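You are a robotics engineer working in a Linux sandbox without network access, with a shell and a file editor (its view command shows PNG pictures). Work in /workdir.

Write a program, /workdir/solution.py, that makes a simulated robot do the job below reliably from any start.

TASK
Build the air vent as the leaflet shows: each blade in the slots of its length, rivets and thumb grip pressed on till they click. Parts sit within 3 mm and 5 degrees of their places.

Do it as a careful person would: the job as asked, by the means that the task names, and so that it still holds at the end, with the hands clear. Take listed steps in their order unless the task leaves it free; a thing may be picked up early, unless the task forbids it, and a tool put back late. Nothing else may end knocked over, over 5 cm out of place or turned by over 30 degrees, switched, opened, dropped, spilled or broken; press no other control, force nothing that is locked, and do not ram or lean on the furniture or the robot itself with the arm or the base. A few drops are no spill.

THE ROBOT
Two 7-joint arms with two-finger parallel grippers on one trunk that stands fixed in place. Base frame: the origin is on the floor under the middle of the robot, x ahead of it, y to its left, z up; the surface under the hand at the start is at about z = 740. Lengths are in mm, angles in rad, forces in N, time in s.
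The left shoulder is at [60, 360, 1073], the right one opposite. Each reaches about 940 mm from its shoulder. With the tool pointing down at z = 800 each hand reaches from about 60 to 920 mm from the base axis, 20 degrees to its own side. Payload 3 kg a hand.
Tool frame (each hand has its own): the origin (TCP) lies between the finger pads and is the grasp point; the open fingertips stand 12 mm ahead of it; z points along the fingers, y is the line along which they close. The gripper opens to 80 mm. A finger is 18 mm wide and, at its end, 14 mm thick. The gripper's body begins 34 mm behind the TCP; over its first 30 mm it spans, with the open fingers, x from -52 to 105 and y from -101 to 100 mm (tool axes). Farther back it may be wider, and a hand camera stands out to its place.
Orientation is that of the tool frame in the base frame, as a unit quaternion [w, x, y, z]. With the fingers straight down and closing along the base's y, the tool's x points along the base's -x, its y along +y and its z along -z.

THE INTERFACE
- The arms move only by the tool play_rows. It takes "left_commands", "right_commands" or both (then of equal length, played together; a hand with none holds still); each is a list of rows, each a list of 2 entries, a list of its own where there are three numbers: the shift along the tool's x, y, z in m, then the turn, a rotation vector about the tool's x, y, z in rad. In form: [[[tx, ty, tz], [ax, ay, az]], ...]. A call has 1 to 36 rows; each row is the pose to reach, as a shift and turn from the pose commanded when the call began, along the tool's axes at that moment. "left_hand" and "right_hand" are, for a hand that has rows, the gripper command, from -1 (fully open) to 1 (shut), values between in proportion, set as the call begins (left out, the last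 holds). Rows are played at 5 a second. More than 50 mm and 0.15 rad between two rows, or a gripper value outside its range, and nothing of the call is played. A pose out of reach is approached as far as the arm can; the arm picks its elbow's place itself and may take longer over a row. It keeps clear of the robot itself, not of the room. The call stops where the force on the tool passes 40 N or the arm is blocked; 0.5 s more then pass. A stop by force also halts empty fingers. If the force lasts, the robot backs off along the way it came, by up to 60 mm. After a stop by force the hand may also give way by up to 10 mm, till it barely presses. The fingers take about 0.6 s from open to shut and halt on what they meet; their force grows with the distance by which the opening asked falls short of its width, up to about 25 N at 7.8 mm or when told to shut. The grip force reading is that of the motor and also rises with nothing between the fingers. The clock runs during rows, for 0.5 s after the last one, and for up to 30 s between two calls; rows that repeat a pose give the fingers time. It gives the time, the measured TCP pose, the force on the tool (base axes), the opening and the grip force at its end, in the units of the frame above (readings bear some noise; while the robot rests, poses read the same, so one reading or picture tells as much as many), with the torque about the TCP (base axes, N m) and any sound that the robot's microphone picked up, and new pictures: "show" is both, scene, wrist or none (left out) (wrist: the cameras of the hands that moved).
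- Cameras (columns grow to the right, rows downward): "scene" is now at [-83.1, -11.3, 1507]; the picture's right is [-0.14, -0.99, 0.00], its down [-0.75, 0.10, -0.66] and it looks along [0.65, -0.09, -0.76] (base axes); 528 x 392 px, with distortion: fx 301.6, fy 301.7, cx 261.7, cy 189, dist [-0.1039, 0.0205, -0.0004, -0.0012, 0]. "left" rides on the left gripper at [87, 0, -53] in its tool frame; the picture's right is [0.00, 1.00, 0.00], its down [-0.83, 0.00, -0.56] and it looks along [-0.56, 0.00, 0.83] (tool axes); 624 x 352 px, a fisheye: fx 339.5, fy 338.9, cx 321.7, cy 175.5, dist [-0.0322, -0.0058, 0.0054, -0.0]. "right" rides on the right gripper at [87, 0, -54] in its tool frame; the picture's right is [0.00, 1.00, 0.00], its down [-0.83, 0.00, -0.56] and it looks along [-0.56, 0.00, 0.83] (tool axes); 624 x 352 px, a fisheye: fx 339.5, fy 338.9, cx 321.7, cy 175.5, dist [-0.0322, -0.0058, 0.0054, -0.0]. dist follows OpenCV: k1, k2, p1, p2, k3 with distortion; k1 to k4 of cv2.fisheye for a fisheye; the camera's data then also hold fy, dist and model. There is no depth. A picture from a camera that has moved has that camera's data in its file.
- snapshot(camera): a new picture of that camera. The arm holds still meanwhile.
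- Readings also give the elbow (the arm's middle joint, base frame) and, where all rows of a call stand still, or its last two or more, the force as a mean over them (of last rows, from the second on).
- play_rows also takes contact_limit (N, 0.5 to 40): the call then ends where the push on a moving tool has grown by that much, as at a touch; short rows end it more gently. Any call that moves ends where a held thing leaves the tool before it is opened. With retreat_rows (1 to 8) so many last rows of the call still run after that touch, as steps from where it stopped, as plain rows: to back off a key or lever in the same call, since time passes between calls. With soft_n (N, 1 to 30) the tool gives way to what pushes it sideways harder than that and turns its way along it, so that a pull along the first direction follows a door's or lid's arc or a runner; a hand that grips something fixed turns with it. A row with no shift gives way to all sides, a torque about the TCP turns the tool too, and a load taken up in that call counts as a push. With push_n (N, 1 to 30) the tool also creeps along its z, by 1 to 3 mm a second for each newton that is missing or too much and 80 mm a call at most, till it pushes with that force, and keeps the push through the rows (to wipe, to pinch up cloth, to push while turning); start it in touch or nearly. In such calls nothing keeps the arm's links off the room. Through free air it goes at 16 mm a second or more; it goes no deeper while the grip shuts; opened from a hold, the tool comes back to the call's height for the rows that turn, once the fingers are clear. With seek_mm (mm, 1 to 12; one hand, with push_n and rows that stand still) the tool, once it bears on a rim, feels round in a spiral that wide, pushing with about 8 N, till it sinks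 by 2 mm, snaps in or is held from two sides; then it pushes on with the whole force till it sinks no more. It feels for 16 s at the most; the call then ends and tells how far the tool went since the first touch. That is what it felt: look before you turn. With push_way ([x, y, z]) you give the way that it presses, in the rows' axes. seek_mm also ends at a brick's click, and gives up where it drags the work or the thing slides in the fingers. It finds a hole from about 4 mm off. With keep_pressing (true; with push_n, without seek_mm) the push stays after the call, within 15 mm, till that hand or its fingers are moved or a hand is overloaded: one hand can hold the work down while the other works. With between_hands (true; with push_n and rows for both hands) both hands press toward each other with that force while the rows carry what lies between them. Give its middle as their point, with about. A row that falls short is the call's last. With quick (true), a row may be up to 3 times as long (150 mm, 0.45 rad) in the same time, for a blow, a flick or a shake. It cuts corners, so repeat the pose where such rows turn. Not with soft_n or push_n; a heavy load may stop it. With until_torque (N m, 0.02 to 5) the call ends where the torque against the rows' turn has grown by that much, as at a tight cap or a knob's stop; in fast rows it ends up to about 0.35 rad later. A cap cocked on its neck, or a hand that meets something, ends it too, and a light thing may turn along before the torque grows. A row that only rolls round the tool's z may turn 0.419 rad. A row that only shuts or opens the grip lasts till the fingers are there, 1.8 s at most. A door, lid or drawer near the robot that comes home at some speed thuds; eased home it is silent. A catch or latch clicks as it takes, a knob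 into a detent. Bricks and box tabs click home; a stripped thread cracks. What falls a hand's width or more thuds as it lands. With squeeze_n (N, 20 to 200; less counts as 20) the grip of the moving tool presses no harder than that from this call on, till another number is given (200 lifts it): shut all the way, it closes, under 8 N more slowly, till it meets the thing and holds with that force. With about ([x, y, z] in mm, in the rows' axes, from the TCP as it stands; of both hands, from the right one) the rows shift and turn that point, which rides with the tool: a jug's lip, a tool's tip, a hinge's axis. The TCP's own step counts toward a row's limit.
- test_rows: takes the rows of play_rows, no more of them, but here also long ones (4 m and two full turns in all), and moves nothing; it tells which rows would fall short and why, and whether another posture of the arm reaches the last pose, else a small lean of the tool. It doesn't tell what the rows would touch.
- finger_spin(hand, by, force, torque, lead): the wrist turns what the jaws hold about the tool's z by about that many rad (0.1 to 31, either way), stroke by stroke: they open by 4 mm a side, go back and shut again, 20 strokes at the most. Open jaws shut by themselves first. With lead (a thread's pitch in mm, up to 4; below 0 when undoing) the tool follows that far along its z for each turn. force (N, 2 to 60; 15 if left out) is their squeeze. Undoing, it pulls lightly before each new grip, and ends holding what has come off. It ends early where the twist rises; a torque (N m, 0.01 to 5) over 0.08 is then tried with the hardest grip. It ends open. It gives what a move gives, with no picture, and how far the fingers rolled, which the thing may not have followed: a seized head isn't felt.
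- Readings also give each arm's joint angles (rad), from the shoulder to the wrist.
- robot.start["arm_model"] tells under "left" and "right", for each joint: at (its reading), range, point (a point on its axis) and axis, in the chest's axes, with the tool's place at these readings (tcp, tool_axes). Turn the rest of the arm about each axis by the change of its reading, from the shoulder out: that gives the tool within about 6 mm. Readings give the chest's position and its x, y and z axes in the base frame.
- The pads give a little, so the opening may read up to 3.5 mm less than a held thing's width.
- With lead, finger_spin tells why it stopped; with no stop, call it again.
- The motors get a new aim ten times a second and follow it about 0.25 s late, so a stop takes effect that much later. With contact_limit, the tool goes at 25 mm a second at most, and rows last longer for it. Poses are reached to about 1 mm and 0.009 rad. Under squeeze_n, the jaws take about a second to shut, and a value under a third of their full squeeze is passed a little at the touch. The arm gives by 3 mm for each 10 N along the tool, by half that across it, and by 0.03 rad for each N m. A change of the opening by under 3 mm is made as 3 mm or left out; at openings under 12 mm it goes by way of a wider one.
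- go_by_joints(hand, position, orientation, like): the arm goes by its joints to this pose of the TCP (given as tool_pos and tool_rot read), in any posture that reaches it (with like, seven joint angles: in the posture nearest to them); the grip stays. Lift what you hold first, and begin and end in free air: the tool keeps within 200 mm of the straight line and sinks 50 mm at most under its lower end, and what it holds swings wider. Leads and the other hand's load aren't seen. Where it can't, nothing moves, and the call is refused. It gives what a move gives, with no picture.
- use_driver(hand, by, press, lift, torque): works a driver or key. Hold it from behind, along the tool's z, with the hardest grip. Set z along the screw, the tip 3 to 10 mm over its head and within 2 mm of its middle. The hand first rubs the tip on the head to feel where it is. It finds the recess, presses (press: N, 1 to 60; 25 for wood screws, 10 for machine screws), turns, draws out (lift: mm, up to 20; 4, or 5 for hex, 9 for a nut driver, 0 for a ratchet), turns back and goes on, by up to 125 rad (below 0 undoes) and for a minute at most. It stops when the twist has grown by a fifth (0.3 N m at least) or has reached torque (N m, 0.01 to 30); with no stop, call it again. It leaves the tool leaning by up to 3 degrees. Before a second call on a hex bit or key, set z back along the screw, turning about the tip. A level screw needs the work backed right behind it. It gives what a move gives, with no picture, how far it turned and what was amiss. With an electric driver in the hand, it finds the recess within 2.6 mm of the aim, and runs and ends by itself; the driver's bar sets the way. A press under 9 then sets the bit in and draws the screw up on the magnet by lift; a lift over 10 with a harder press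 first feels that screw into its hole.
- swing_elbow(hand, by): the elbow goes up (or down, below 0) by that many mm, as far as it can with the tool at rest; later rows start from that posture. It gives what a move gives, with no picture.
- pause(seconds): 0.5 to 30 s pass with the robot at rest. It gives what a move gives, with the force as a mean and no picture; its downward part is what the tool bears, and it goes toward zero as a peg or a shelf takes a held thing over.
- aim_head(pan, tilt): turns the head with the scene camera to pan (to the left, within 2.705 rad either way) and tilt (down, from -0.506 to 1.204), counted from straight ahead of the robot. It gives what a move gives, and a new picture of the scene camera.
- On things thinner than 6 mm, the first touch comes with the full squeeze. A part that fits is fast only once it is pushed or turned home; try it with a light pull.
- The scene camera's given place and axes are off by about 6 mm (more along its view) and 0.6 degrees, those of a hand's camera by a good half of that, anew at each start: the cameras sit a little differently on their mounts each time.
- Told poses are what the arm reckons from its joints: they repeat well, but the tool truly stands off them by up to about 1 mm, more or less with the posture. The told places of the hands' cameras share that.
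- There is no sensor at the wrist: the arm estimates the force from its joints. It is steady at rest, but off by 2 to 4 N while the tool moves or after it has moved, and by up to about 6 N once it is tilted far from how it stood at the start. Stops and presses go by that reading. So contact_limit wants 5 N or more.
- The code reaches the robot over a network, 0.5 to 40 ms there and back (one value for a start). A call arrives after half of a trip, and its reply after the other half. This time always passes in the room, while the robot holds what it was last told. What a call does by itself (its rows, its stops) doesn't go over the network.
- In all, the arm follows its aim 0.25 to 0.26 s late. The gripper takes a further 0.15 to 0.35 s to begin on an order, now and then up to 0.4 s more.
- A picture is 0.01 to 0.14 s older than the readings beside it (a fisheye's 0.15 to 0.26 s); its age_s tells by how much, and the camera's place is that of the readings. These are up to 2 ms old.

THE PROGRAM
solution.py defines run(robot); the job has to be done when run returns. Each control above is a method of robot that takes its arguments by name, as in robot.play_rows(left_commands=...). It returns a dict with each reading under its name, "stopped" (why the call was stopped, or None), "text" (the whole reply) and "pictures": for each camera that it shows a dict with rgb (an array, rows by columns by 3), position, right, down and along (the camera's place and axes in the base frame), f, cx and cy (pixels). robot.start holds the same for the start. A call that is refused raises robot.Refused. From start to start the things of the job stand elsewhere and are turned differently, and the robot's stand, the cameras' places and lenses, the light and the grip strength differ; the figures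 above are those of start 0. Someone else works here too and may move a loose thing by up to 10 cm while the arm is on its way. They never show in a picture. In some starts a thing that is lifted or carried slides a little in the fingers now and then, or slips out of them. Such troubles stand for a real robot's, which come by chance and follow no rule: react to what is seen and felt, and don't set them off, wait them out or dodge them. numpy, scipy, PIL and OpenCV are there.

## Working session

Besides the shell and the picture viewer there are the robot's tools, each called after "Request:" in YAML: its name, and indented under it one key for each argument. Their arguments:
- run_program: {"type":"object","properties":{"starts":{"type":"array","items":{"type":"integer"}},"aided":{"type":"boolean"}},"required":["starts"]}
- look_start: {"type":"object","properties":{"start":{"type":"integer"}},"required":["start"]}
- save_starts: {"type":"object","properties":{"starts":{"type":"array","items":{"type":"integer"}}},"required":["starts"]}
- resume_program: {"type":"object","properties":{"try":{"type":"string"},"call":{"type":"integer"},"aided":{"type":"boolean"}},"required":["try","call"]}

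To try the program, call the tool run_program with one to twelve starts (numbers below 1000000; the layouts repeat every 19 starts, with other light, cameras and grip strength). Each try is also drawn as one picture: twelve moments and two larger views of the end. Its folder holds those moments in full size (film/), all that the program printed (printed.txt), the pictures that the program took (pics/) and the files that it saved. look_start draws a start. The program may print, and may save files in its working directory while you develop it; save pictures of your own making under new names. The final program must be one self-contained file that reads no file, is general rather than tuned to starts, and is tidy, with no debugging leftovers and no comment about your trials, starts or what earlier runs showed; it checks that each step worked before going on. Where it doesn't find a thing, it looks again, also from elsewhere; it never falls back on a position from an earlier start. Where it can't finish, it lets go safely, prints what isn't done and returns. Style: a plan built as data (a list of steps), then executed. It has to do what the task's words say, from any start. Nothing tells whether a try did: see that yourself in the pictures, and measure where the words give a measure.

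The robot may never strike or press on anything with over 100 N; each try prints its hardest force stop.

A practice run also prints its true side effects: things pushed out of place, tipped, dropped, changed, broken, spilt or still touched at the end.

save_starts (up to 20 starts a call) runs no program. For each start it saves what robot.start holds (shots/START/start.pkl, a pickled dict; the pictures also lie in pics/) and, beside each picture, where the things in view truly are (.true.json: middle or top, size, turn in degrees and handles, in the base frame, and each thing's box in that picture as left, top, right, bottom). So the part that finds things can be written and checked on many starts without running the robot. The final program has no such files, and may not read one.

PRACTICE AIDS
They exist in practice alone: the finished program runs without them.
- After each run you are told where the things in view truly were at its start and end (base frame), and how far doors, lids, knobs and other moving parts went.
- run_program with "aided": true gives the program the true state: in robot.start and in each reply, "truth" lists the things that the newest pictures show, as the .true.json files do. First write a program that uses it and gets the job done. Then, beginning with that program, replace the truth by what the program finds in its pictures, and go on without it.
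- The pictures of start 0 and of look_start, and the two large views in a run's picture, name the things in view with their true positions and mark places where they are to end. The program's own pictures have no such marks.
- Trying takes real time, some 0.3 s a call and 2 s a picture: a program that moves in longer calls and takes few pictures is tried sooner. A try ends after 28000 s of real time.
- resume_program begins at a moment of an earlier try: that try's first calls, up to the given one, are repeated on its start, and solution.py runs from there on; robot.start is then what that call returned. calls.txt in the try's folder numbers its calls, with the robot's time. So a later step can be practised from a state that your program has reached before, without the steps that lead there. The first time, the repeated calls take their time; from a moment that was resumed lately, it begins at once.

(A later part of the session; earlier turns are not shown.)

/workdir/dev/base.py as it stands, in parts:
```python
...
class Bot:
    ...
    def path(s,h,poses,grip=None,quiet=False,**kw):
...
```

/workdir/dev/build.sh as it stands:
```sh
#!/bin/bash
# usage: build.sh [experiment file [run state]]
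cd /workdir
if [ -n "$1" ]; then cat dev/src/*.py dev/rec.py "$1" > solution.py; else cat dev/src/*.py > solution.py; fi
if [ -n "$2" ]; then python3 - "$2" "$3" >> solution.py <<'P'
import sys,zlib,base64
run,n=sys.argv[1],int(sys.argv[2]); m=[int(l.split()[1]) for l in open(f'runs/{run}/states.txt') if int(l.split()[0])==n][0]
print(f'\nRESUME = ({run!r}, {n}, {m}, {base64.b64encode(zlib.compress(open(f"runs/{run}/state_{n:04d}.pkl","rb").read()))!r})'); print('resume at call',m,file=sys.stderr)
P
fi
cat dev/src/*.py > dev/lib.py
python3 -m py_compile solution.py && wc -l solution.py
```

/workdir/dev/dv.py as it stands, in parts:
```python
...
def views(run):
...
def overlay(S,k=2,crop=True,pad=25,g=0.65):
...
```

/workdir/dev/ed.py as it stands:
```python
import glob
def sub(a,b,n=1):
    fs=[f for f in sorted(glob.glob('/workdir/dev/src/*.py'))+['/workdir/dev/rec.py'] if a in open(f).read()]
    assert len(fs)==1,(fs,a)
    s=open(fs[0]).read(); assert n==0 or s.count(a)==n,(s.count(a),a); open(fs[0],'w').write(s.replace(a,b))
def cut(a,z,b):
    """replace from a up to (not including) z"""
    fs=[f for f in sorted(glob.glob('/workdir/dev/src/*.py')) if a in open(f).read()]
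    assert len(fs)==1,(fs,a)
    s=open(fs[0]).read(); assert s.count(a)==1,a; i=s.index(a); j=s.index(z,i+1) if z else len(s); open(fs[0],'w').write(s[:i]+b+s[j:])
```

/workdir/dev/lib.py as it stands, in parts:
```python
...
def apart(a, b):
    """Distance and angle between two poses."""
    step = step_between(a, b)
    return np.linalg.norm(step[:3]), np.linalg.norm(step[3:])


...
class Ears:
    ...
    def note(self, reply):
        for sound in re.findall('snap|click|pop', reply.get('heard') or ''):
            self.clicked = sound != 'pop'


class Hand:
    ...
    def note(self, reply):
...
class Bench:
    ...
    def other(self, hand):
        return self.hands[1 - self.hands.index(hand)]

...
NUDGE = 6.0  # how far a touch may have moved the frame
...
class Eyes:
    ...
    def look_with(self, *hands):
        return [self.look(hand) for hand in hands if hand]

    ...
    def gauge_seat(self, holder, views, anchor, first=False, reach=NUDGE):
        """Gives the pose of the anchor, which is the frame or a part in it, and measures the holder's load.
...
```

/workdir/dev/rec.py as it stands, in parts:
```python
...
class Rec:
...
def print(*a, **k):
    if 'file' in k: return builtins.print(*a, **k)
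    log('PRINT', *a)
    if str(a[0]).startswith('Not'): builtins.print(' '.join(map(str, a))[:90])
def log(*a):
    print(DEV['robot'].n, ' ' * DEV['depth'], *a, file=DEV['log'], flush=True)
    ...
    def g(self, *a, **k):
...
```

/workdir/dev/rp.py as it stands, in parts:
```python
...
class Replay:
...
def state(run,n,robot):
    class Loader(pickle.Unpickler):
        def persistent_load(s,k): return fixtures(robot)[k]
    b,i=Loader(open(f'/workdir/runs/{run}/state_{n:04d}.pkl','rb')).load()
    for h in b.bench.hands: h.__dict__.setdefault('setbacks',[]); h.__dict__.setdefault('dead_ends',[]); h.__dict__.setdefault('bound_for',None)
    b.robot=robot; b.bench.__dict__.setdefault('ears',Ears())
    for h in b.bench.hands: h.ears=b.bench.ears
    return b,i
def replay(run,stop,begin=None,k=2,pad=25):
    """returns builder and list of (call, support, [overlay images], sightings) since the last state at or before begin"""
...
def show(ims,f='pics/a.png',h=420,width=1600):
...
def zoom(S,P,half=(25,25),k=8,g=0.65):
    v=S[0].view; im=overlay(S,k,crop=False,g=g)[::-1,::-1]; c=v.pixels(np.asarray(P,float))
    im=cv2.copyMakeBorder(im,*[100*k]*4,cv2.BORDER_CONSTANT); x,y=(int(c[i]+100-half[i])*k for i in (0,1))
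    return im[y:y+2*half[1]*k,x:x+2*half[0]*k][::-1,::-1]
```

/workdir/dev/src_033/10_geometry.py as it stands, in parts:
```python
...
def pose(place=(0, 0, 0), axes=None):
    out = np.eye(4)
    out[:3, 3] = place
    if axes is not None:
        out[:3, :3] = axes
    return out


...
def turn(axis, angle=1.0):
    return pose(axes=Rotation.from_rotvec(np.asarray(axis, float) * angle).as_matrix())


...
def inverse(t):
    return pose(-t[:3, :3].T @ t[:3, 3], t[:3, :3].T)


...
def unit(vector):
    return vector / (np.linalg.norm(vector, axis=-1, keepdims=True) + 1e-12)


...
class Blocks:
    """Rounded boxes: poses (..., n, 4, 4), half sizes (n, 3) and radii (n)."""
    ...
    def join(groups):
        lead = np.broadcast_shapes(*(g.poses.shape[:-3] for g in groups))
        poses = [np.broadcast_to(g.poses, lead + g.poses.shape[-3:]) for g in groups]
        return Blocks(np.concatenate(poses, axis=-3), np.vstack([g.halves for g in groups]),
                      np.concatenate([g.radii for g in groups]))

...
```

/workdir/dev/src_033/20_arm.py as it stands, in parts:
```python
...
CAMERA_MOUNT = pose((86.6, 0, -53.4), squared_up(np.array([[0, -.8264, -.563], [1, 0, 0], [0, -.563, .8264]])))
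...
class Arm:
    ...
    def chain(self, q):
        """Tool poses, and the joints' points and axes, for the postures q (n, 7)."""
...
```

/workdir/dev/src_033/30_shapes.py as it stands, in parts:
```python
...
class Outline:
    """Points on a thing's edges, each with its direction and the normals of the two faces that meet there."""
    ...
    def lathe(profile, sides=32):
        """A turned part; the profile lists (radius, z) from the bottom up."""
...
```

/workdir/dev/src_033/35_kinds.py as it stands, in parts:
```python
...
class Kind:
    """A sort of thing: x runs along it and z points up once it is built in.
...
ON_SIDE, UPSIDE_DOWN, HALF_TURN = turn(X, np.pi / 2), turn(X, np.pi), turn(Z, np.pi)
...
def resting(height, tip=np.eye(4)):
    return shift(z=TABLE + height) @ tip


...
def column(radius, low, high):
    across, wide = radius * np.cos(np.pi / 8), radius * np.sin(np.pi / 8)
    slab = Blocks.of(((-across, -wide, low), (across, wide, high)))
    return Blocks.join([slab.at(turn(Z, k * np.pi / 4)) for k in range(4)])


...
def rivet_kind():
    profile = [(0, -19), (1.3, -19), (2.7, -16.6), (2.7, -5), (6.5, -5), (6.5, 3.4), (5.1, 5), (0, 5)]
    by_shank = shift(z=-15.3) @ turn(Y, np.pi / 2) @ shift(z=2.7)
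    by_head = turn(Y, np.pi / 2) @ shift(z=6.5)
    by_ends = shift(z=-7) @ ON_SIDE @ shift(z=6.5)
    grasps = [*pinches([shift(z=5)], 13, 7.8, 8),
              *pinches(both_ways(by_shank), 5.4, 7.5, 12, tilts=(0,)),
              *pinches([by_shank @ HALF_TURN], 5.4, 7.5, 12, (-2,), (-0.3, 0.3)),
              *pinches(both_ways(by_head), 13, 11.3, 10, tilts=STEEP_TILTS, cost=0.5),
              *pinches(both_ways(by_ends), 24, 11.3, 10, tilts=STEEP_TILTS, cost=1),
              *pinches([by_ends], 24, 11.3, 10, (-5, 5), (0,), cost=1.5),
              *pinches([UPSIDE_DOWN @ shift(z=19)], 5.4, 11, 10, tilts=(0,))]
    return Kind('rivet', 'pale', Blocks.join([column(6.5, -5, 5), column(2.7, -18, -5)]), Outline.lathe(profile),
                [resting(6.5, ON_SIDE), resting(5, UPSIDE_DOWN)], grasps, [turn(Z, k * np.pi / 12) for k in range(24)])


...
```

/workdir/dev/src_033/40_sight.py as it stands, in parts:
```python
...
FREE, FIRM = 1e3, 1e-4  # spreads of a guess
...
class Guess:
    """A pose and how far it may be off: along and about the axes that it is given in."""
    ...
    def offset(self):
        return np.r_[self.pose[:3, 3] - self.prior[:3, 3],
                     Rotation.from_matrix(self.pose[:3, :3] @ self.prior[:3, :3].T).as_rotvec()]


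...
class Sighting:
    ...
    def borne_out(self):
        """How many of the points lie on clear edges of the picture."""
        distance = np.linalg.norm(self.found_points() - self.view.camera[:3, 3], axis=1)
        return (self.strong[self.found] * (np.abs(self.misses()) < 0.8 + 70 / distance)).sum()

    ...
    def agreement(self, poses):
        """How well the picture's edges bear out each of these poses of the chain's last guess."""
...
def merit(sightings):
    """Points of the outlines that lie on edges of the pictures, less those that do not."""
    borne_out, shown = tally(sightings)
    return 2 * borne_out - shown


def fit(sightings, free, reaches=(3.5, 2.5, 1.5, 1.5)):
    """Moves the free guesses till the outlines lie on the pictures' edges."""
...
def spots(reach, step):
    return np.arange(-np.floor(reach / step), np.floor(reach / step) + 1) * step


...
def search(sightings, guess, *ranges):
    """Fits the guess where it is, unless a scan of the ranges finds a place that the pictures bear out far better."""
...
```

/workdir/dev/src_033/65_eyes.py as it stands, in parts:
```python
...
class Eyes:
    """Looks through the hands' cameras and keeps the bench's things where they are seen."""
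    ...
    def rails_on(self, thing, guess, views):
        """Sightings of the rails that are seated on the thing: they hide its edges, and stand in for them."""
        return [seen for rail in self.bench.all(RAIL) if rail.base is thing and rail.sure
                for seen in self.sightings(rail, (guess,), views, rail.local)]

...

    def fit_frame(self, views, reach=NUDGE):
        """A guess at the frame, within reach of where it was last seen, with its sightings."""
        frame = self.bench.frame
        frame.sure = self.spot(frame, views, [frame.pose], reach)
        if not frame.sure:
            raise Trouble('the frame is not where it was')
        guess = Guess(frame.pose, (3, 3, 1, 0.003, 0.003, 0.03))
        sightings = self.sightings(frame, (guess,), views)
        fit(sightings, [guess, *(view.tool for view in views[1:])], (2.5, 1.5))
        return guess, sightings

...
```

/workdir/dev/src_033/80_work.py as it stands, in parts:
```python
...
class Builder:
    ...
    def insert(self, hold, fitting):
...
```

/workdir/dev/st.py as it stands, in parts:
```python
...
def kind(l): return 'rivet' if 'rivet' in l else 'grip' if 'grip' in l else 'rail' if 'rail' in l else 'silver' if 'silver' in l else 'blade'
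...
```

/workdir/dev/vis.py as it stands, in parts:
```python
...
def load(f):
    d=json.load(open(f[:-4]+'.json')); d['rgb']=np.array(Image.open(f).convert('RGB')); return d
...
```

View /workdir/pics/a.png

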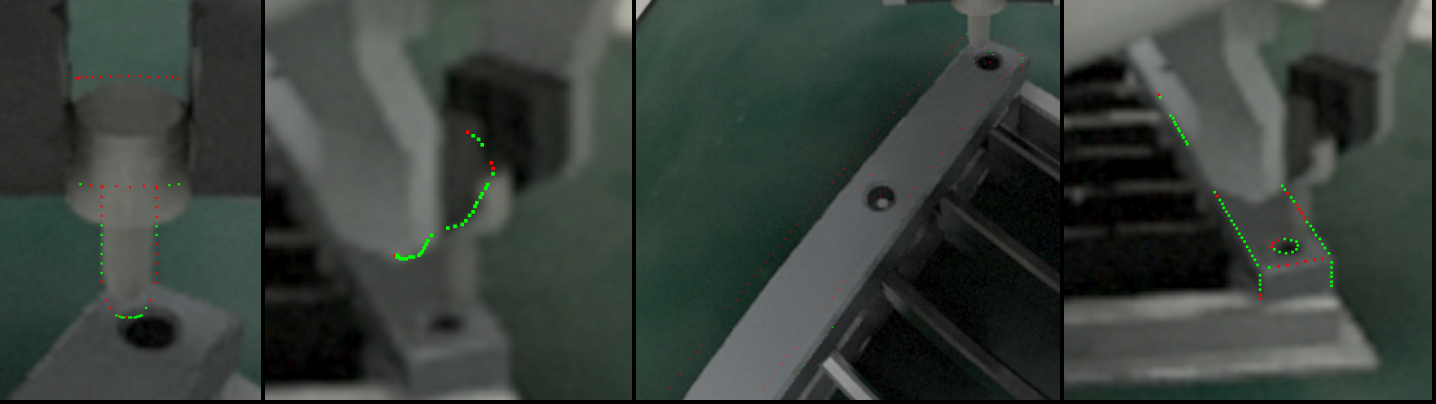

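```bash
cd /workdir/dev; sed -n '/^def overlay/,/^def /p' dv.py; cat c54.py; sed -n '/^class Outline/,$p' src/30_shapes.py src/40_sight.py | sed -n '1,/^class View/p' | grep -n "def lathe" -A22; sed -n '/^class View/,/def pixels/p' src/40_sight.py
```

```text
def overlay(S,k=2,crop=True,pad=25,g=0.65):
    v=S[0].view; im=bright(cv2.resize(v.rgb,None,fx=k,fy=k,interpolation=cv2.INTER_CUBIC),g); U=[]
    for s in S:
        if s.shown is None: s.measure(1.5)
        if not len(s.found): continue
        uv=v.pixels(carry(placed(s.chain),s.shown.points)); good=s.found.copy(); good[s.found]=abs(s.misses())<1; U.append(uv)
        for u,gd in zip(uv,good):
            c=tuple(int(round((x+.5)*k-.5)) for x in u); cv2.rectangle(im,c,(c[0]+1,c[1]+1) if k>2 else c,(0,255,0) if gd else (255,0,0),-1)
    if crop and U:
        U=np.vstack(U); a=np.maximum(U.min(0)-pad,0)*k; b=(U.max(0)+pad)*k; im=im[int(a[1]):int(b[1]),int(a[0]):int(b[0])]
    return im[::-1,::-1].copy()
LAY=pickle.load(open('/workdir/dev/layouts.pkl','rb'))
from vis import grid
def truth(start,name): return [t for t in LAY[start%19] if name in t['name']]
from rp import *
run,stop,begin=sys.argv[1],int(sys.argv[2]),int(sys.argv[3])
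ims=[]; g=Eyes.gauge_seat; plain=lib.fit; last=[]
def f(S,free,*a): plain(S,free,*a); last[:]=[S]
lib.fit=f
def gs(self,holder,views,*a):
    out=g(self,holder,views,*a); S=last[0]; print(holder.grasp.tool[:3,3],inverse(holder.load.local)[:3,3],[f'{s.borne_out():.0f}/{len(s.found)}' for s in S],views[-1].tool.offset()[:3])
    for v in views: ims.append(zoom([s for s in S if s.view is v],holder.load.pose[:3,3],(45,45) if v is views[0] else (40,35),4,0.5))
    return out
Eyes.gauge_seat=gs
replay(run,stop,begin,k=1)
show(ims,h=380,width=1700)
56:    def lathe(profile, sides=32):
57-        """A turned part; the profile lists (radius, z) from the bottom up."""
58-        normals = unit(np.array([(b[1] - a[1], 0, a[0] - b[0]) for a, b in itertools.pairwise(profile)]))
59-        half = turn(Z, np.pi / sides)[:3, :3]
60-        pieces = []
61-        for (r, z), (r2, z2), normal, following in zip(profile, profile[1:], normals, [*normals[1:], None]):
62-            if z2 > z:
63-                pieces.append(Outline.edge((r, 0, z), (r2, 0, z2), half.T @ normal, half @ normal, False,
64-                                           step=1, trim=0.5))
65-            if following is not None and np.cross(following, normal)[1] > 0:
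66-                pieces.append(Outline.edge((r2, -0.1, z2), (r2, 0.1, z2), normal, following, normal @ following < 0.3))
67-        return Outline.join([Outline.join(pieces).at(turn(Z, 2 * np.pi * k / sides)) for k in range(sides)])
68-
69-    def at(self, t):
70-        axes = t[:3, :3].T
71-        return Outline(carry(t, self.points), self.along @ axes, self.faces @ axes, self.sharp, self.bright)
72-
73-    def bevelled(self, size):
74-        """The outline with its points in the middles of bevels of that size."""
75-        return Outline(self.points - size / 2 * self.faces.sum(axis=1), self.along, self.faces, self.sharp, self.bright)
76-
77-    def only(self, keep):
78-        return Outline(*(column[keep] for column in vars(self).values()))
class View:
    """A picture of a hand's camera, with the tool pose that it was taken from and the blocks that ride in it."""

    def __init__(self, picture, tool, mount, screens):
        self.rgb = np.asarray(picture['rgb'])
        self.smooth = cv2.GaussianBlur(self.rgb.astype(np.float32), (0, 0), 0.65)
        self.focal = np.array([picture['f'], picture['fy']])
        self.middle = np.array([picture['cx'], picture['cy']])
        self.bend = np.r_[1, picture['dist']][::-1]
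        self.tool = Guess(tool, (0.4, 0.4, 0.4, 0.0015, 0.0015, 0.0015))
        self.chain = (self.tool, mount)
        self.screens = screens

    @property
    def camera(self):
        return placed(self.chain)

    def eye_in(self, poses):
        """The camera's place in the axes of each of the poses."""
        return np.einsum('nk,nkl->nl', self.camera[:3, 3] - poses[:, :3, 3], poses[:, :3, :3])

    def pixels(self, points):
```

```bash
cd /workdir/dev; grep calibrate ../runs/033_start194/log.txt; cat > c66.py <<'P'
from rp import *
run,stop,begin=sys.argv[1],int(sys.argv[2]),int(sys.argv[3])
ims=[]; g=Eyes.gauge_seat; plain=lib.fit; last=[]; ff=Eyes.fit_frame
def f(S,free,*a): plain(S,free,*a); last[:]=[S]
lib.fit=f
def fr(self,views,*a):
    G,S=ff(self,views,*a); print(' frame',G.pose[:3,3].round(1),[f'{s.borne_out():.0f}/{len(s.found)}' for s in S],views[-1].tool.offset()[:3].round(1)); return G,S
Eyes.fit_frame=fr
def gs(self,holder,views,*a):
    out=g(self,holder,views,*a); S=last[0]; print(holder.grasp.tool[:3,3],inverse(holder.load.local)[:3,3],[f'{s.borne_out():.0f}/{len(s.found)}' for s in S],views[-1].tool.offset()[:3].round(1))
    for v in views: ims.append(overlay([s for s in S if s.view is v],3,crop=False,g=0.55))
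    return out
Eyes.gauge_seat=gs
replay(run,stop,begin,k=1)
show(ims,h=560,width=2000)
P
python3 c66.py 033_start194 451 438
```

```text
20   calibrate left 0.92/306 [1.27 1.58 0.92 1.36 2.62 0.77]
20   calibrate right 0.95/306 [ 1.82 -0.08 -3.32 -1.34  0.51 -1.21]
29   calibrate right 0.90/2480 [ 2.06  0.   -2.97 -0.85 -3.6  -0.58]
39   calibrate left 0.85/2486 [ 1.63  1.09  1.48  0.03 -3.62 -3.42]
 frame [573.5 105.8 752.7] ['126/128', '229/268'] [0.3 0.1 0.2]
[-0.   0.   9.6] [-0.22  0.01 10.13] ['127/128', '228/268', '10/140', '201/216', '49/55', '18/59'] [0.2 0.2 0.1]
 frame [573.4 105.8 752.8] ['105/125', '217/260'] [0.1 0.2 0.1]
[-4.2   0.07  6.68] [-4.23  0.14  6.66] ['105/125', '212/256', '13/139', '64/73', '23/65', '33/37'] [-0.   0.3  0.1]
Trouble: the first keeper rail has left its seat.
```

View /workdir/pics/a.png

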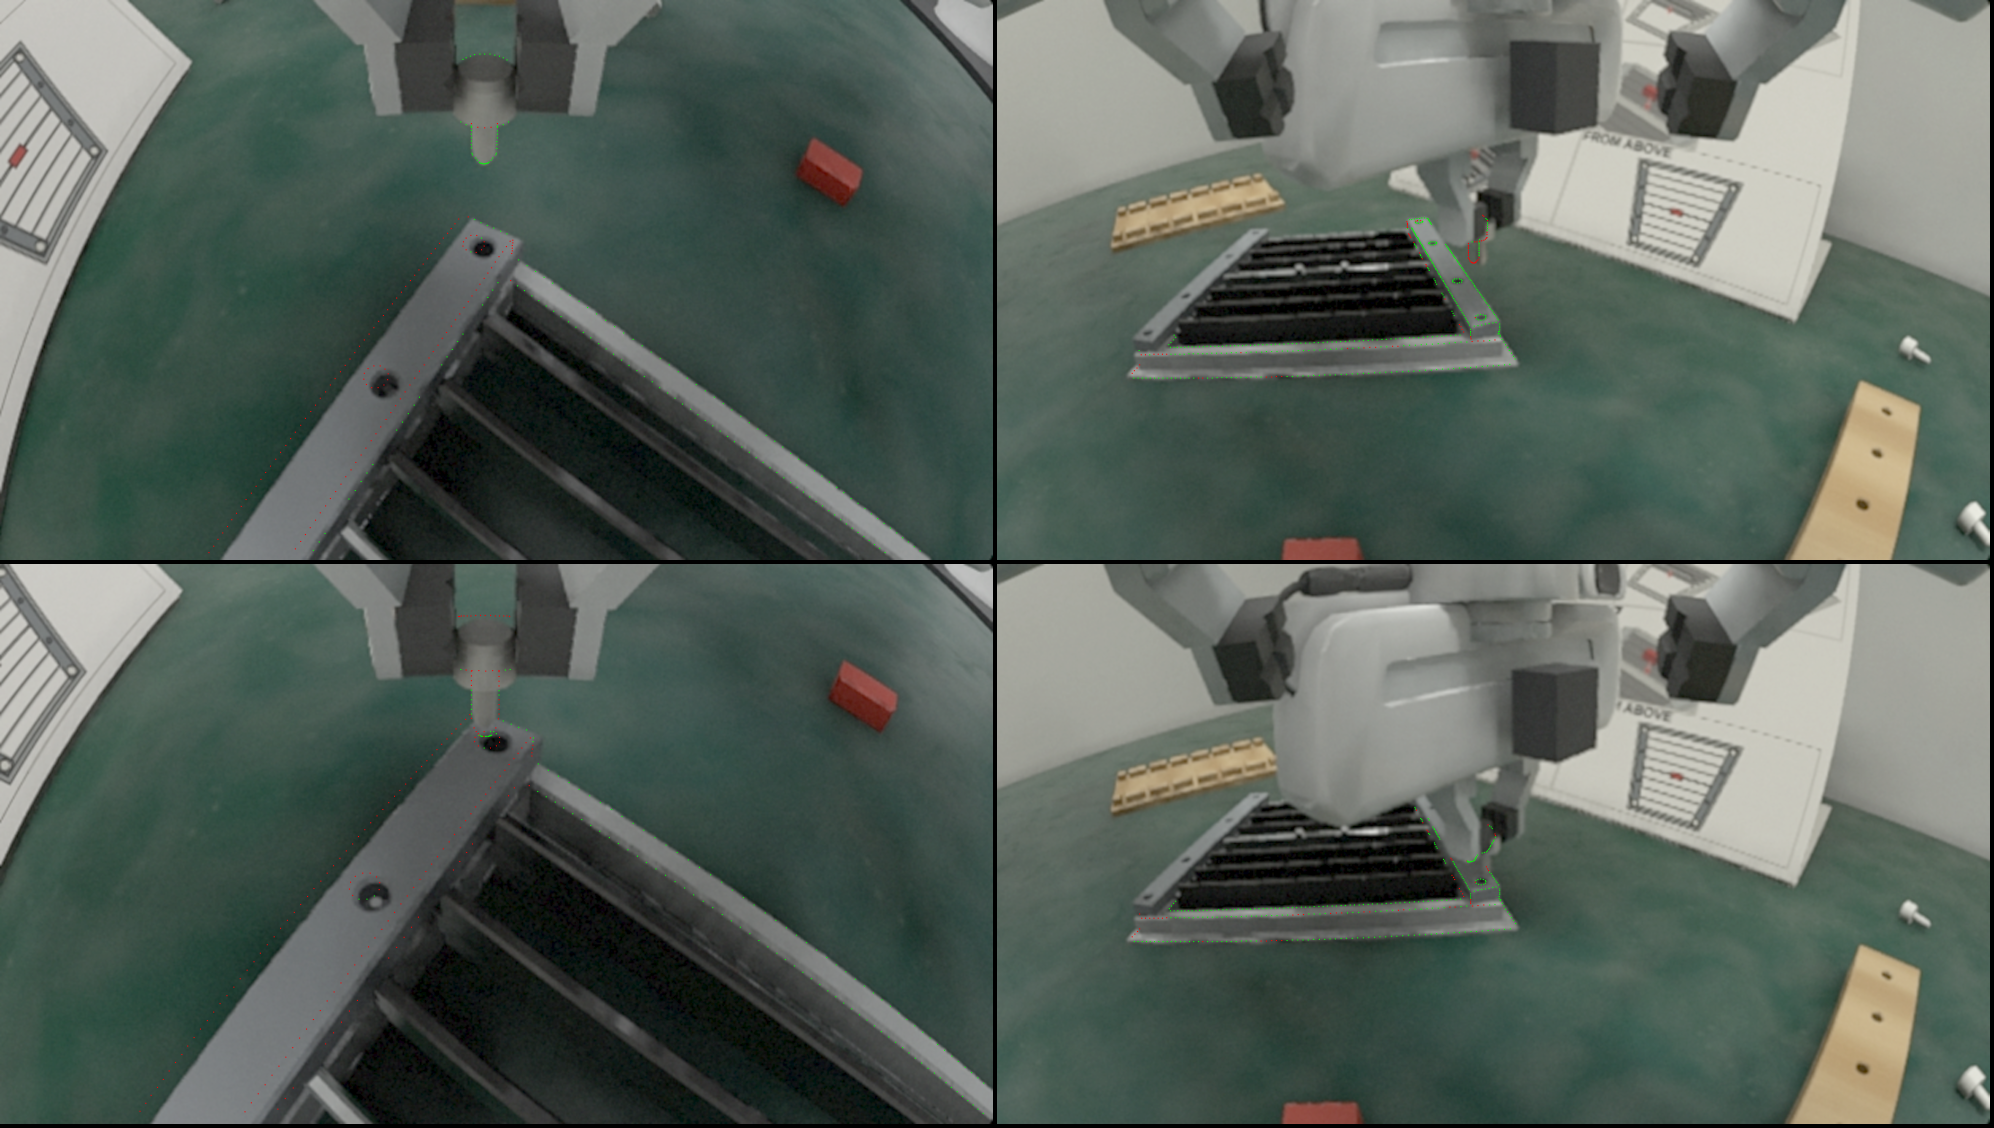

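```bash
cd /workdir/dev; cat > c67.py <<'P'
"""c67.py tag part parts runs-glob... : all recorded gauges through the present library"""
from rp import *
import re,time
def insertions(run):
    out=[]
    for l in open(f'/workdir/runs/{run}/log.txt'):
        w=l.split()
        if len(w)<2 or not w[0].isdigit(): continue
        if w[1]=='insert': out.append((int(w[0]),w[2],[]))
        elif w[1]=='gauge_seat' and out: out[-1][2].append((int(w[0]),int(w[2]),'g'))
        elif w[1:4]==['TROUBLE','in','gauge_seat'] and out: out[-1][2].append((int(w[0]),2,'g'))
        elif w[1]=='lower' and out: out[-1][2].append((int(w[0]),0,'l'))
    return out
def gauges(run,only=None,each=None):
    robot=Replay(run,0,10**6); res=[]; plain=lib.fit; last=[]
    def f(S,free,*a): plain(S,free,*a); last[:]=[S]
    lib.fit=f
    for n,side,steps in insertions(run):
        if only and n not in only: continue
        b,i=state(run,n,robot); bench=b.bench; h=bench.hands[side=='right']; part=h.load
        fitting=[f for f,p in b.built.items() if not p][0]; anchor=b.built[fitting.on] if fitting.on else bench.frame
        first=True; low=False
        for c,k,what in steps:
            if what=='l': low=True; continue
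            robot.n=c-2*k
            for x in bench.hands: x.note(robot.cs[robot.n+1-robot.off][2])
            views=b.eyes.look_with(h,bench.other(h) if k==2 else None); t=time.process_time()
            try: seat=b.eyes.gauge_seat(h,views,anchor,first,NUDGE if first or low else 0.8)@fitting.seat
            except Trouble as e: res.append(dict(run=run,n=n,c=c,kind=part.kind.name,trouble=str(e))); break
            t=time.process_time()-t; S=last[0]
            goal=min((seat@tw@inverse(part.local) for tw in part.kind.twins),key=lambda tool:apart(tool,h.pose)[1])
            res.append(dict(run=run,n=n,c=c,kind=part.kind.name,low=low,first=first,goal=goal,seat=seat,local=part.local,pose=h.pose,t=t,
                            tal=[(float(s.borne_out()),len(s.found)) for s in S],off=views[-1].tool.offset()))
            if each: each(b,views,S,res[-1])
            first=False
    lib.fit=plain
    return res
if __name__=='__main__':
    tag,part,parts=sys.argv[1],int(sys.argv[2]),int(sys.argv[3])
    runs=sorted(d.split('/')[-1] for g in sys.argv[4:] for d in glob.glob(f'/workdir/runs/{g}*'))[part::parts]
    for run in runs: pickle.dump(gauges(run),open(f'/tmp/g_{tag}_{run}.pkl','wb'))
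P
export OMP_NUM_THREADS=1 OPENBLAS_NUM_THREADS=1; cp lib.py /tmp/lib_A.py; time (python3 c67.py A 0 2 031 033 & python3 c67.py A 1 2 031 033; wait); ls /tmp/g_A* | wc -l
```

```text
Still running in the background as job /tmp/bash_jobs.1000/6804a7fe7fff (pid 5907).
```

```bash
cd /workdir/dev; cat /tmp/bash_jobs.1000/6804a7fe7fff/std* | tail; cat > c68.py <<'P'
import pickle,glob,sys,numpy as np
def load(tag): return {(r['run'],r['c']):r for f in sorted(glob.glob(f'/tmp/g_{tag}_*.pkl')) for r in pickle.load(open(f,'rb'))}
def kind(r): return r['kind'].split()[-1]
def worst(r): return min([a/n for a,n in r['tal'][:-2] if n>40]+[1]), min([a/n for a,n in r['tal'][-2:] if n>25]+[1])
def fmt(r): return ' '.join(f'{a:.0f}/{n}' for a,n in r['tal'])+' off '+str(r['off'][:3].round(1)) if 'tal' in r else r['trouble']
def stats(A):
    for k in ('blade','rail','rivet','grip'):
        R=[r for r in A.values() if kind(r)==k and 'tal' in r and not r['low']]
        W=np.array([worst(r) for r in R]); D=[np.linalg.norm((b['goal']-a['goal'])[:2,3]) for a,b in zip(R,R[1:]) if (a['run'],a['n'])==(b['run'],b['n'])]
        print(k,len(R),'frame<.6: %d <.4: %d'%((W[:,0]<.6).sum(),(W[:,0]<.4).sum()),'load<.5: %d <.3: %d'%((W[:,1]<.5).sum(),(W[:,1]<.3).sum()),'mean',W.mean(0).round(3),'goal jumps',np.percentile(D,[50,90,99,100]).round(2),'t %.1f'%np.mean([r['t'] for r in R]))
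    print([(r['run'],r['c'],r['trouble']) for r in A.values() if 'trouble' in r])
if __name__=='__main__':
    A=load(sys.argv[1]); B=load(sys.argv[2]) if len(sys.argv)>2 else None
    if B: A={k:v for k,v in A.items() if k[0] in {q[0] for q in B}}
    stats(A)
    if B: stats(B)
    Z=B or A
    for key,r in sorted(((k,r) for k,r in Z.items() if 'tal' in r),key=lambda kr:worst(kr[1])[0])[:14]: print(*key,kind(r),'L'*r['low'],fmt(r))
P
python3 c68.py A
```

```text
real	19m0.732s
user	37m8.552s
sys	0m9.064s
24
blade 357 frame<.6: 0 <.4: 0 load<.5: 17 <.3: 0 mean [0.919 0.657] goal jumps [ 0.28  0.6   1.77 14.53] t 1.7
rail 100 frame<.6: 1 <.4: 0 load<.5: 1 <.3: 0 mean [0.885 0.686] goal jumps [0.44 0.87 2.06 2.09] t 1.6
rivet 253 frame<.6: 16 <.4: 3 load<.5: 44 <.3: 6 mean [0.763 0.646] goal jumps [0.37 1.07 2.55 3.99] t 3.7
grip 64 frame<.6: 10 <.4: 0 load<.5: 1 <.3: 0 mean [0.761 0.749] goal jumps [0.55 1.07 1.62 1.65] t 1.7
[]
033_start194 445 rivet  127/128 228/268 10/140 201/216 49/55 18/59 off [0.2 0.2 0.1]
033_start194 451 rivet  105/125 212/256 13/139 64/73 23/65 33/37 off [-0.   0.3  0.1]
033_start194 557 rivet  44/118 211/258 62/137 49/73 33/54 13/57 off [-0.6  0.1 -0.5]
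031_start183 627 rivet  240/263 327/381 50/110 230/242 28/56 54/69 off [-0.6  0.4  0.1]
033_start205 687 grip  222/237 286/302 65/140 128/137 53/58 40/65 off [0.  0.4 0.1]
033_start193 573 rivet  147/158 204/237 243/281 96/199 32/63 44/55 off [-0.8  0.7  0.3]
033_start201 601 rivet  170/202 206/254 56/115 234/252 41/55 30/33 off [-0.7  0.5  0.2]
033_start192 726 grip  223/244 328/372 137/148 99/198 49/58 54/71 off [-0.4  0.7 -0.3]
033_start202 632 rivet  139/157 302/328 63/126 245/276 42/51 53/58 off [0.4 0.2 0.1]
033_start194 552 rivet  64/127 213/249 117/136 64/82 46/57 14/47 off [-1.   0.8 -0.2]
033_start194 400 rail L 59/115 208/241 90/114 121/164 off [-0.2 -0.1  0.9]
033_start193 562 rivet  176/219 202/235 260/306 103/199 59/63 52/60 off [-0.7  0.4  0.2]
033_start194 562 rivet  62/118 209/250 107/133 56/82 31/55 43/61 off [-1.   1.  -0.1]
033_start194 269 blade L 126/236 445/457 66/94 76/102 off [-0.3  1.   0.1]
```

```bash
cd /workdir && python3 - <<'P'
import sys; sys.path.insert(0,'/workdir/dev')
from ed import *
sub('''        guess = Guess(frame.pose, (3, 3, 1, 0.003, 0.003, 0.03))
        sightings = self.sightings(frame, (guess,), views)
''','''        guess = Guess(self.align(views), (3, 3, 1, 0.003, 0.003, 0.03))
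        sightings = self.sightings(frame, (guess,), views)
''',1)
sub('''    def fit_frame(self, views, reach=NUDGE):
''','''    def align(self, views):
        """Shifts the later views till they show the frame where the first one does, and gives that pose."""
        frame, places = self.bench.frame, []
        for view in views:
            guess = Guess(frame.pose, (0.5, 0.5, 0.2, FIRM, FIRM, 0.002))
            sightings = self.sightings(frame, (guess,), [view]) + self.rails_on(frame, guess, [view])
            search(sightings, guess, spots(4.3, 0.7), spots(4.3, 0.7), [0], [0], [0], [0])
            places.append(guess.pose)
            view.tool.pose = places[0] @ inverse(guess.pose) @ view.tool.pose
        return places[0]

    def fit_frame(self, views, reach=NUDGE):
''',1)
sub('''    return Kind('rivet', 'pale', Blocks.join([column(6.5, -5, 5), column(2.7, -18, -5)]), Outline.lathe(profile),
                [resting(6.5, ON_SIDE), resting(5, UPSIDE_DOWN)], grasps, [turn(Z, k * np.pi / 12) for k in range(24)])
''','''    rests = [resting(6.5, ON_SIDE), resting(5, UPSIDE_DOWN), resting(19)]
    return Kind('rivet', 'pale', Blocks.join([column(6.5, -5, 5), column(2.7, -18, -5)]), Outline.lathe(profile),
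                rests, grasps, [turn(Z, k * np.pi / 12) for k in range(24)])
''',1)
P
dev/build.sh dev/e0.py; cd dev; export OMP_NUM_THREADS=1 OPENBLAS_NUM_THREADS=1; R="033_start194 031_start183 033_start193 033_start205"; (python3 c67.py B 0 2 $R & python3 c67.py B 1 2 $R; wait); python3 c68.py A B; cat > c69.py <<'P'
from c68 import *
T=[load(t) for t in sys.argv[4:]]
for key in T[-1]:
    if key[0]==sys.argv[1] and int(sys.argv[2])<=key[1]<=int(sys.argv[3]):
        for A in T: r=A[key]; print(key[1],kind(r),fmt(r),'goal',r['goal'][:3,3].round(1),r['goal'][:2,2].round(2))
P
python3 c69.py 033_start194 440 570 A B;  python3 c69.py 031_start183 580 630 A B
```

```text
2556 solution.py
blade 58 frame<.6: 0 <.4: 0 load<.5: 1 <.3: 0 mean [0.902 0.669] goal jumps [0.32 1.1  1.49 1.52] t 1.7
rail 18 frame<.6: 1 <.4: 0 load<.5: 1 <.3: 0 mean [0.872 0.679] goal jumps [0.45 2.04 2.08 2.09] t 1.6
rivet 47 frame<.6: 10 <.4: 3 load<.5: 18 <.3: 4 mean [0.714 0.535] goal jumps [0.53 1.63 3.8  3.99] t 3.7
grip 8 frame<.6: 2 <.4: 0 load<.5: 0 <.3: 0 mean [0.687 0.774] goal jumps [0.72 0.82 0.86 0.86] t 1.7
[]
blade 58 frame<.6: 0 <.4: 0 load<.5: 1 <.3: 0 mean [0.934 0.67 ] goal jumps [0.3  0.53 0.7  0.74] t 1.9
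rail 18 frame<.6: 0 <.4: 0 load<.5: 1 <.3: 0 mean [0.886 0.685] goal jumps [0.32 0.89 1.75 1.85] t 1.8
rivet 47 frame<.6: 6 <.4: 1 load<.5: 18 <.3: 3 mean [0.75  0.548] goal jumps [0.39 1.05 4.97 6.54] t 3.8
grip 8 frame<.6: 2 <.4: 0 load<.5: 0 <.3: 0 mean [0.699 0.775] goal jumps [0.39 0.88 0.96 0.97] t 2.0
[]
033_start194 451 rivet  116/127 196/242 139/164 32/96 37/55 22/45 off [-0.6  0.7  0. ]
033_start205 687 grip  222/237 286/302 64/140 130/137 52/58 41/65 off [0.  0.4 0.1]
031_start183 627 rivet  239/260 330/384 51/111 230/242 28/56 48/68 off [-0.5  0.5  0.4]
033_start193 573 rivet  147/158 207/239 244/281 96/199 32/63 44/55 off [-0.8  0.8  0.3]
033_start193 562 rivet  175/219 202/235 259/305 99/199 59/64 52/60 off [-0.7  0.4  0.2]
033_start193 568 rivet  148/157 206/239 245/278 107/197 36/63 40/54 off [-0.8  0.6  0.3]
031_start183 622 rivet  233/254 329/384 48/86 230/244 40/56 48/68 off [-0.4  0.7  0.3]
033_start193 696 grip  227/241 350/404 88/150 175/187 53/58 62/71 off [ 0.2 -0.1  0.5]
033_start194 557 rivet  112/115 199/248 121/135 46/73 31/72 19/25 off [-0.8  0.9  0.1]
031_start183 536 rivet  130/146 328/396 94/125 83/132 40/53 32/44 off [-0.2  0.6  0.9]
033_start194 562 rivet  114/116 208/248 113/127 50/79 33/72 8/15 off [-0.9  1.1  0. ]
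033_start193 498 rivet  226/248 260/302 65/101 229/277 39/51 39/39 off [-0.3 -0.4 -0.3]
033_start194 663 rivet  104/130 303/351 157/244 119/127 37/55 25/46 off [-0.3  1.3  0.4]
031_start183 750 grip  227/246 272/301 95/147 130/150 46/57 50/63 off [-0.6  1.   1.1]
445 rivet 127/128 228/268 10/140 201/216 49/55 18/59 off [0.2 0.2 0.1] goal [602.6 -11.2 776.9] [ 0.01 -0.03]
445 rivet 121/128 204/246 143/167 215/230 49/54 12/52 off [-1.1  1.1 -0.3] goal [599.9 -11.5 775.8] [ 0.01 -0.01]
451 rivet 105/125 212/256 13/139 64/73 23/65 33/37 off [-0.   0.3  0.1] goal [601.7  -7.4 773.3] [ 0.03 -0.49]
451 rivet 116/127 196/242 139/164 32/96 37/55 22/45 off [-0.6  0.7  0. ] goal [599.8 -11.  775.8] [ 0.02 -0.1 ]
546 rivet 118/123 220/247 125/137 219/239 45/55 13/54 off [-0.9  0.9 -0.2] goal [599.9 -12.5 775.7] [0.01 0.01]
546 rivet 118/123 220/247 126/137 218/239 45/55 12/53 off [-1.   0.9 -0.2] goal [599.9 -12.3 775.8] [0.01 0.01]
552 rivet 64/127 213/249 117/136 64/82 46/57 14/47 off [-1.   0.8 -0.2] goal [599.5 -11.2 776.2] [ 0.02 -0.09]
552 rivet 122/125 211/247 120/135 64/81 46/57 15/45 off [-0.9  1.  -0. ] goal [599.7 -11.3 775.9] [ 0.02 -0.09]
557 rivet 44/118 211/258 62/137 49/73 33/54 13/57 off [-0.6  0.1 -0.5] goal [599.7 -13.2 775.6] [-0.   -0.08]
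557 rivet 112/115 199/248 121/135 46/73 31/72 19/25 off [-0.8  0.9  0.1] goal [599.1  -4.8 776.4] [ 0.05 -0.67]
562 rivet 62/118 209/250 107/133 56/82 31/55 43/61 off [-1.   1.  -0.1] goal [599.3  -9.9 777.8] [ 0.02 -0.02]
562 rivet 114/116 208/248 113/127 50/79 33/72 8/15 off [-0.9  1.1  0. ] goal [599.3  -5.  776.5] [ 0.05 -0.66]
586 rivet 312/334 193/196 134/149 220/237 39/51 14/55 off [-0.5  0.5  0.2] goal [653.4 152.  775.9] [-0.01  0.02]
586 rivet 317/336 193/196 151/168 239/257 45/52 35/66 off [-0.6  0.8  0.5] goal [652.  154.9 778.8] [-0.    0.01]
592 rivet 207/223 194/197 41/53 210/227 30/52 15/48 off [-0.1  0.3 -0.1] goal [653.8 151.7 775.5] [-0.01  0.02]
592 rivet 211/223 187/189 44/56 222/243 29/52 45/63 off [-0.5  0.8  0.3] goal [651.8 155.6 778.9] [ 0.   -0.01]
616 rivet 272/286 330/384 83/127 239/248 14/52 52/69 off [-0.5  1.1  0.6] goal [653.3 154.6 779.3] [-0.01  0.  ]
616 rivet 274/286 329/384 84/127 241/250 13/52 52/69 off [-0.5  1.1  0.6] goal [653.3 154.7 779.3] [-0.01 -0.  ]
622 rivet 234/258 326/381 49/85 230/244 41/56 51/69 off [-0.4  0.5  0. ] goal [653.6 156.2 778.8] [-0.02 -0.1 ]
622 rivet 233/254 329/384 48/86 230/244 40/56 48/68 off [-0.4  0.7  0.3] goal [653.5 155.1 778.7] [-0.01 -0.05]
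627 rivet 240/263 327/381 50/110 230/242 28/56 54/69 off [-0.6  0.4  0.1] goal [653.5 155.6 778.7] [-0.02 -0.09]
627 rivet 239/260 330/384 51/111 230/242 28/56 48/68 off [-0.5  0.5  0.4] goal [653.4 154.7 778.6] [-0.02 -0.06]
```

```bash
cd /workdir/dev; cat > c70.py <<'P'
from c67 import *
ims=[]
def each(b,views,S,r):
    h=[x for x in b.bench.hands if x.load][0]; held=S[-2:]; local=held[0].chain[-1]; start=local.pose; prior=local.prior
    sight=unit(start[:3,3]-CAMERA_MOUNT[:3,3]); print(r['c'],start[:3,3].round(1))
    for v in views: ims.append(zoom([s for s in S if s.view is v],h.load.pose[:3,3]-[0,0,6],(40,45) if v is views[0] else (25,28),6,0.5))
    best=None
    for d in np.arange(-6,6.1,1.5):
        local.prior=local.pose=pose(d*sight)@prior; fit(held,[local]); m=merit(held)
        print('   ',d,local.pose[:3,3].round(1),local.pose[0,2].round(2),[f'{s.borne_out():.0f}/{len(s.found)}' for s in held],round(m),[s.agreement(local.pose[None]).round(2) for s in held])
        if not best or m>best[0]: best=m,[zoom([s],(h.pose@local.pose)[:3,3]-[0,0,6],(40,45) if s is held[0] else (25,28),6,0.5) for s in held]
    ims.extend(best[1]); local.pose,local.prior=start,prior
    if r['c']>=int(sys.argv[3]): raise Stop
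try: gauges(sys.argv[1],[int(sys.argv[2])],each)
except Stop: pass
show(ims,h=380,width=1500)
P
grep " insert" ../runs/033_start194/log.txt | sed -n '10,11p' | cut -c1-60; python3 c70.py 033_start194 539 552
```

```text
438  insert left cost 0.1 w13 (599.7,-10.0,778.6 93.0) tilt 
539  insert left cost 0.1 w13 (599.1,-9.4,778.6 92.6) tilt 0
546 [ 1.8 -0.   9.3]
    -6.0 [4.  0.  6.9] -0.0 ['39/55', '15/39'] 13 [array([0.44]), array([0.26])]
    -4.5 [3.3 0.  7.5] -0.01 ['39/54', '17/42'] 16 [array([0.45]), array([0.28])]
    -3.0 [ 3.4 -0.   8.5] 0.05 ['42/54', '21/47'] 26 [array([0.47]), array([0.3])]
    -1.5 [ 2.3 -0.   9.1] 0.02 ['43/55', '15/53'] 7 [array([0.49]), array([0.29])]
    0.0 [-0.9 -0.  11. ] -0.02 ['49/55', '36/66'] 49 [array([0.51]), array([0.32])]
    1.5 [-1.  -0.  11.1] -0.03 ['49/55', '36/66'] 48 [array([0.51]), array([0.32])]
    3.0 [-1.1 -0.  11.2] -0.03 ['49/55', '35/66'] 47 [array([0.52]), array([0.33])]
    4.5 [-1.2 -0.  11.3] -0.03 ['49/55', '34/66'] 46 [array([0.51]), array([0.34])]
    6.0 [-4.4 -0.  14. ] -0.05 ['39/55', '18/72'] -13 [array([0.47]), array([0.24])]
552 [ 2.  -0.   9.1]
    -6.0 [4.7 0.  6.3] 0.01 ['34/53', '9/23'] 10 [array([0.38]), array([0.25])]
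    -4.5 [4.  0.  6.9] 0.0 ['35/54', '6/23'] 5 [array([0.37]), array([0.19])]
    -3.0 [ 3.2 -0.   7.6] -0.0 ['36/55', '12/35'] 5 [array([0.37]), array([0.26])]
    -1.5 [-0.7 -0.  10.9] -0.01 ['46/55', '51/59'] 80 [array([0.45]), array([0.51])]
    0.0 [-0.8 -0.  11. ] -0.01 ['46/55', '52/59'] 81 [array([0.45]), array([0.52])]
    1.5 [-0.9 -0.  11.1] -0.02 ['46/55', '52/61'] 79 [array([0.45]), array([0.52])]
    3.0 [-1.  -0.  11.2] -0.02 ['46/55', '51/61'] 78 [array([0.45]), array([0.52])]
    4.5 [-1.2 -0.1 11.3] -0.02 ['46/55', '52/61'] 80 [array([0.45]), array([0.52])]
    6.0 [-1.4 -0.1 11.4] -0.03 ['46/55', '46/61'] 68 [array([0.45]), array([0.52])]
```

```bash
cd /workdir && python3 - <<'P'
import sys; sys.path.insert(0,'/workdir/dev')
from ed import *
sub('''        fit(sightings, [guess, *(view.tool for view in views[1:])], (2.5, 1.5))
''','''        fit(sightings + self.rails_on(frame, guess, views), [guess, *(view.tool for view in views[1:])], (2.5, 1.5))
''',1)
P
dev/build.sh dev/e0.py; cd dev; export OMP_NUM_THREADS=1 OPENBLAS_NUM_THREADS=1; R="033_start194 031_start183 033_start193 033_start205"; (python3 c67.py B 0 2 $R & python3 c67.py B 1 2 $R; wait); python3 c68.py A B | head -14 | tail -9; python3 c69.py 033_start194 440 570 B;  python3 c69.py 031_start183 580 630 B
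```

```text
2556 solution.py
blade 58 frame<.6: 0 <.4: 0 load<.5: 1 <.3: 0 mean [0.934 0.67 ] goal jumps [0.3  0.53 0.7  0.74] t 1.5
rail 18 frame<.6: 0 <.4: 0 load<.5: 1 <.3: 0 mean [0.886 0.682] goal jumps [0.34 0.89 1.74 1.84] t 1.5
rivet 47 frame<.6: 5 <.4: 0 load<.5: 13 <.3: 1 mean [0.773 0.583] goal jumps [0.29 0.69 1.11 1.26] t 3.3
grip 8 frame<.6: 2 <.4: 0 load<.5: 0 <.3: 0 mean [0.695 0.771] goal jumps [0.72 0.88 0.92 0.93] t 1.7
[]
031_start183 627 rivet  240/261 329/384 51/111 229/242 28/56 53/69 off [-0.5  0.6  0.4]
033_start205 687 grip  222/237 286/302 65/140 129/137 53/58 41/65 off [0.  0.4 0.1]
033_start193 573 rivet  148/158 207/237 242/280 97/199 32/63 44/55 off [-0.7  0.7  0.3]
033_start193 562 rivet  178/219 203/235 260/306 98/199 59/63 50/59 off [-0.7  0.4  0.2]
445 rivet 121/127 202/233 144/168 216/232 49/55 34/62 off [-1.2  1.4  0. ] goal [599.7  -8.7 777.5] [ 0.01 -0.04]
451 rivet 116/127 202/240 141/166 84/99 30/55 34/59 off [-1.1  1.2 -0. ] goal [599.5  -9.2 777.3] [ 0.02 -0.03]
546 rivet 119/123 217/247 128/138 220/242 50/55 35/64 off [-1.   1.2  0.1] goal [599.7  -9.2 777.6] [ 0.01 -0.03]
552 rivet 122/125 213/245 120/135 64/78 46/55 51/58 off [-1.   1.2  0.2] goal [599.6  -9.2 777.7] [ 0.01 -0.02]
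557 rivet 112/115 201/246 122/136 55/68 33/54 35/61 off [-0.9  1.2  0.2] goal [599.5  -9.4 777.6] [ 0.02 -0.01]
562 rivet 114/116 210/247 120/134 52/67 30/55 42/60 off [-1.   1.4  0.1] goal [599.7  -9.3 777.6] [ 0.01 -0.02]
586 rivet 316/336 193/196 151/167 239/257 45/52 34/66 off [-0.6  0.8  0.5] goal [652.  154.9 778.9] [-0.    0.01]
592 rivet 211/223 186/188 44/56 223/243 30/52 45/64 off [-0.5  0.8  0.4] goal [651.8 155.6 779. ] [ 0.   -0.01]
616 rivet 273/286 329/384 79/126 242/251 13/52 53/69 off [-0.5  1.1  0.6] goal [653.3 154.7 779.3] [-0.01 -0.  ]
622 rivet 233/254 328/384 48/86 229/244 39/56 48/68 off [-0.4  0.7  0.3] goal [653.5 155.1 778.7] [-0.01 -0.05]
627 rivet 240/261 329/384 51/111 229/242 28/56 53/69 off [-0.5  0.6  0.4] goal [653.4 154.8 778.7] [-0.02 -0.06]
```

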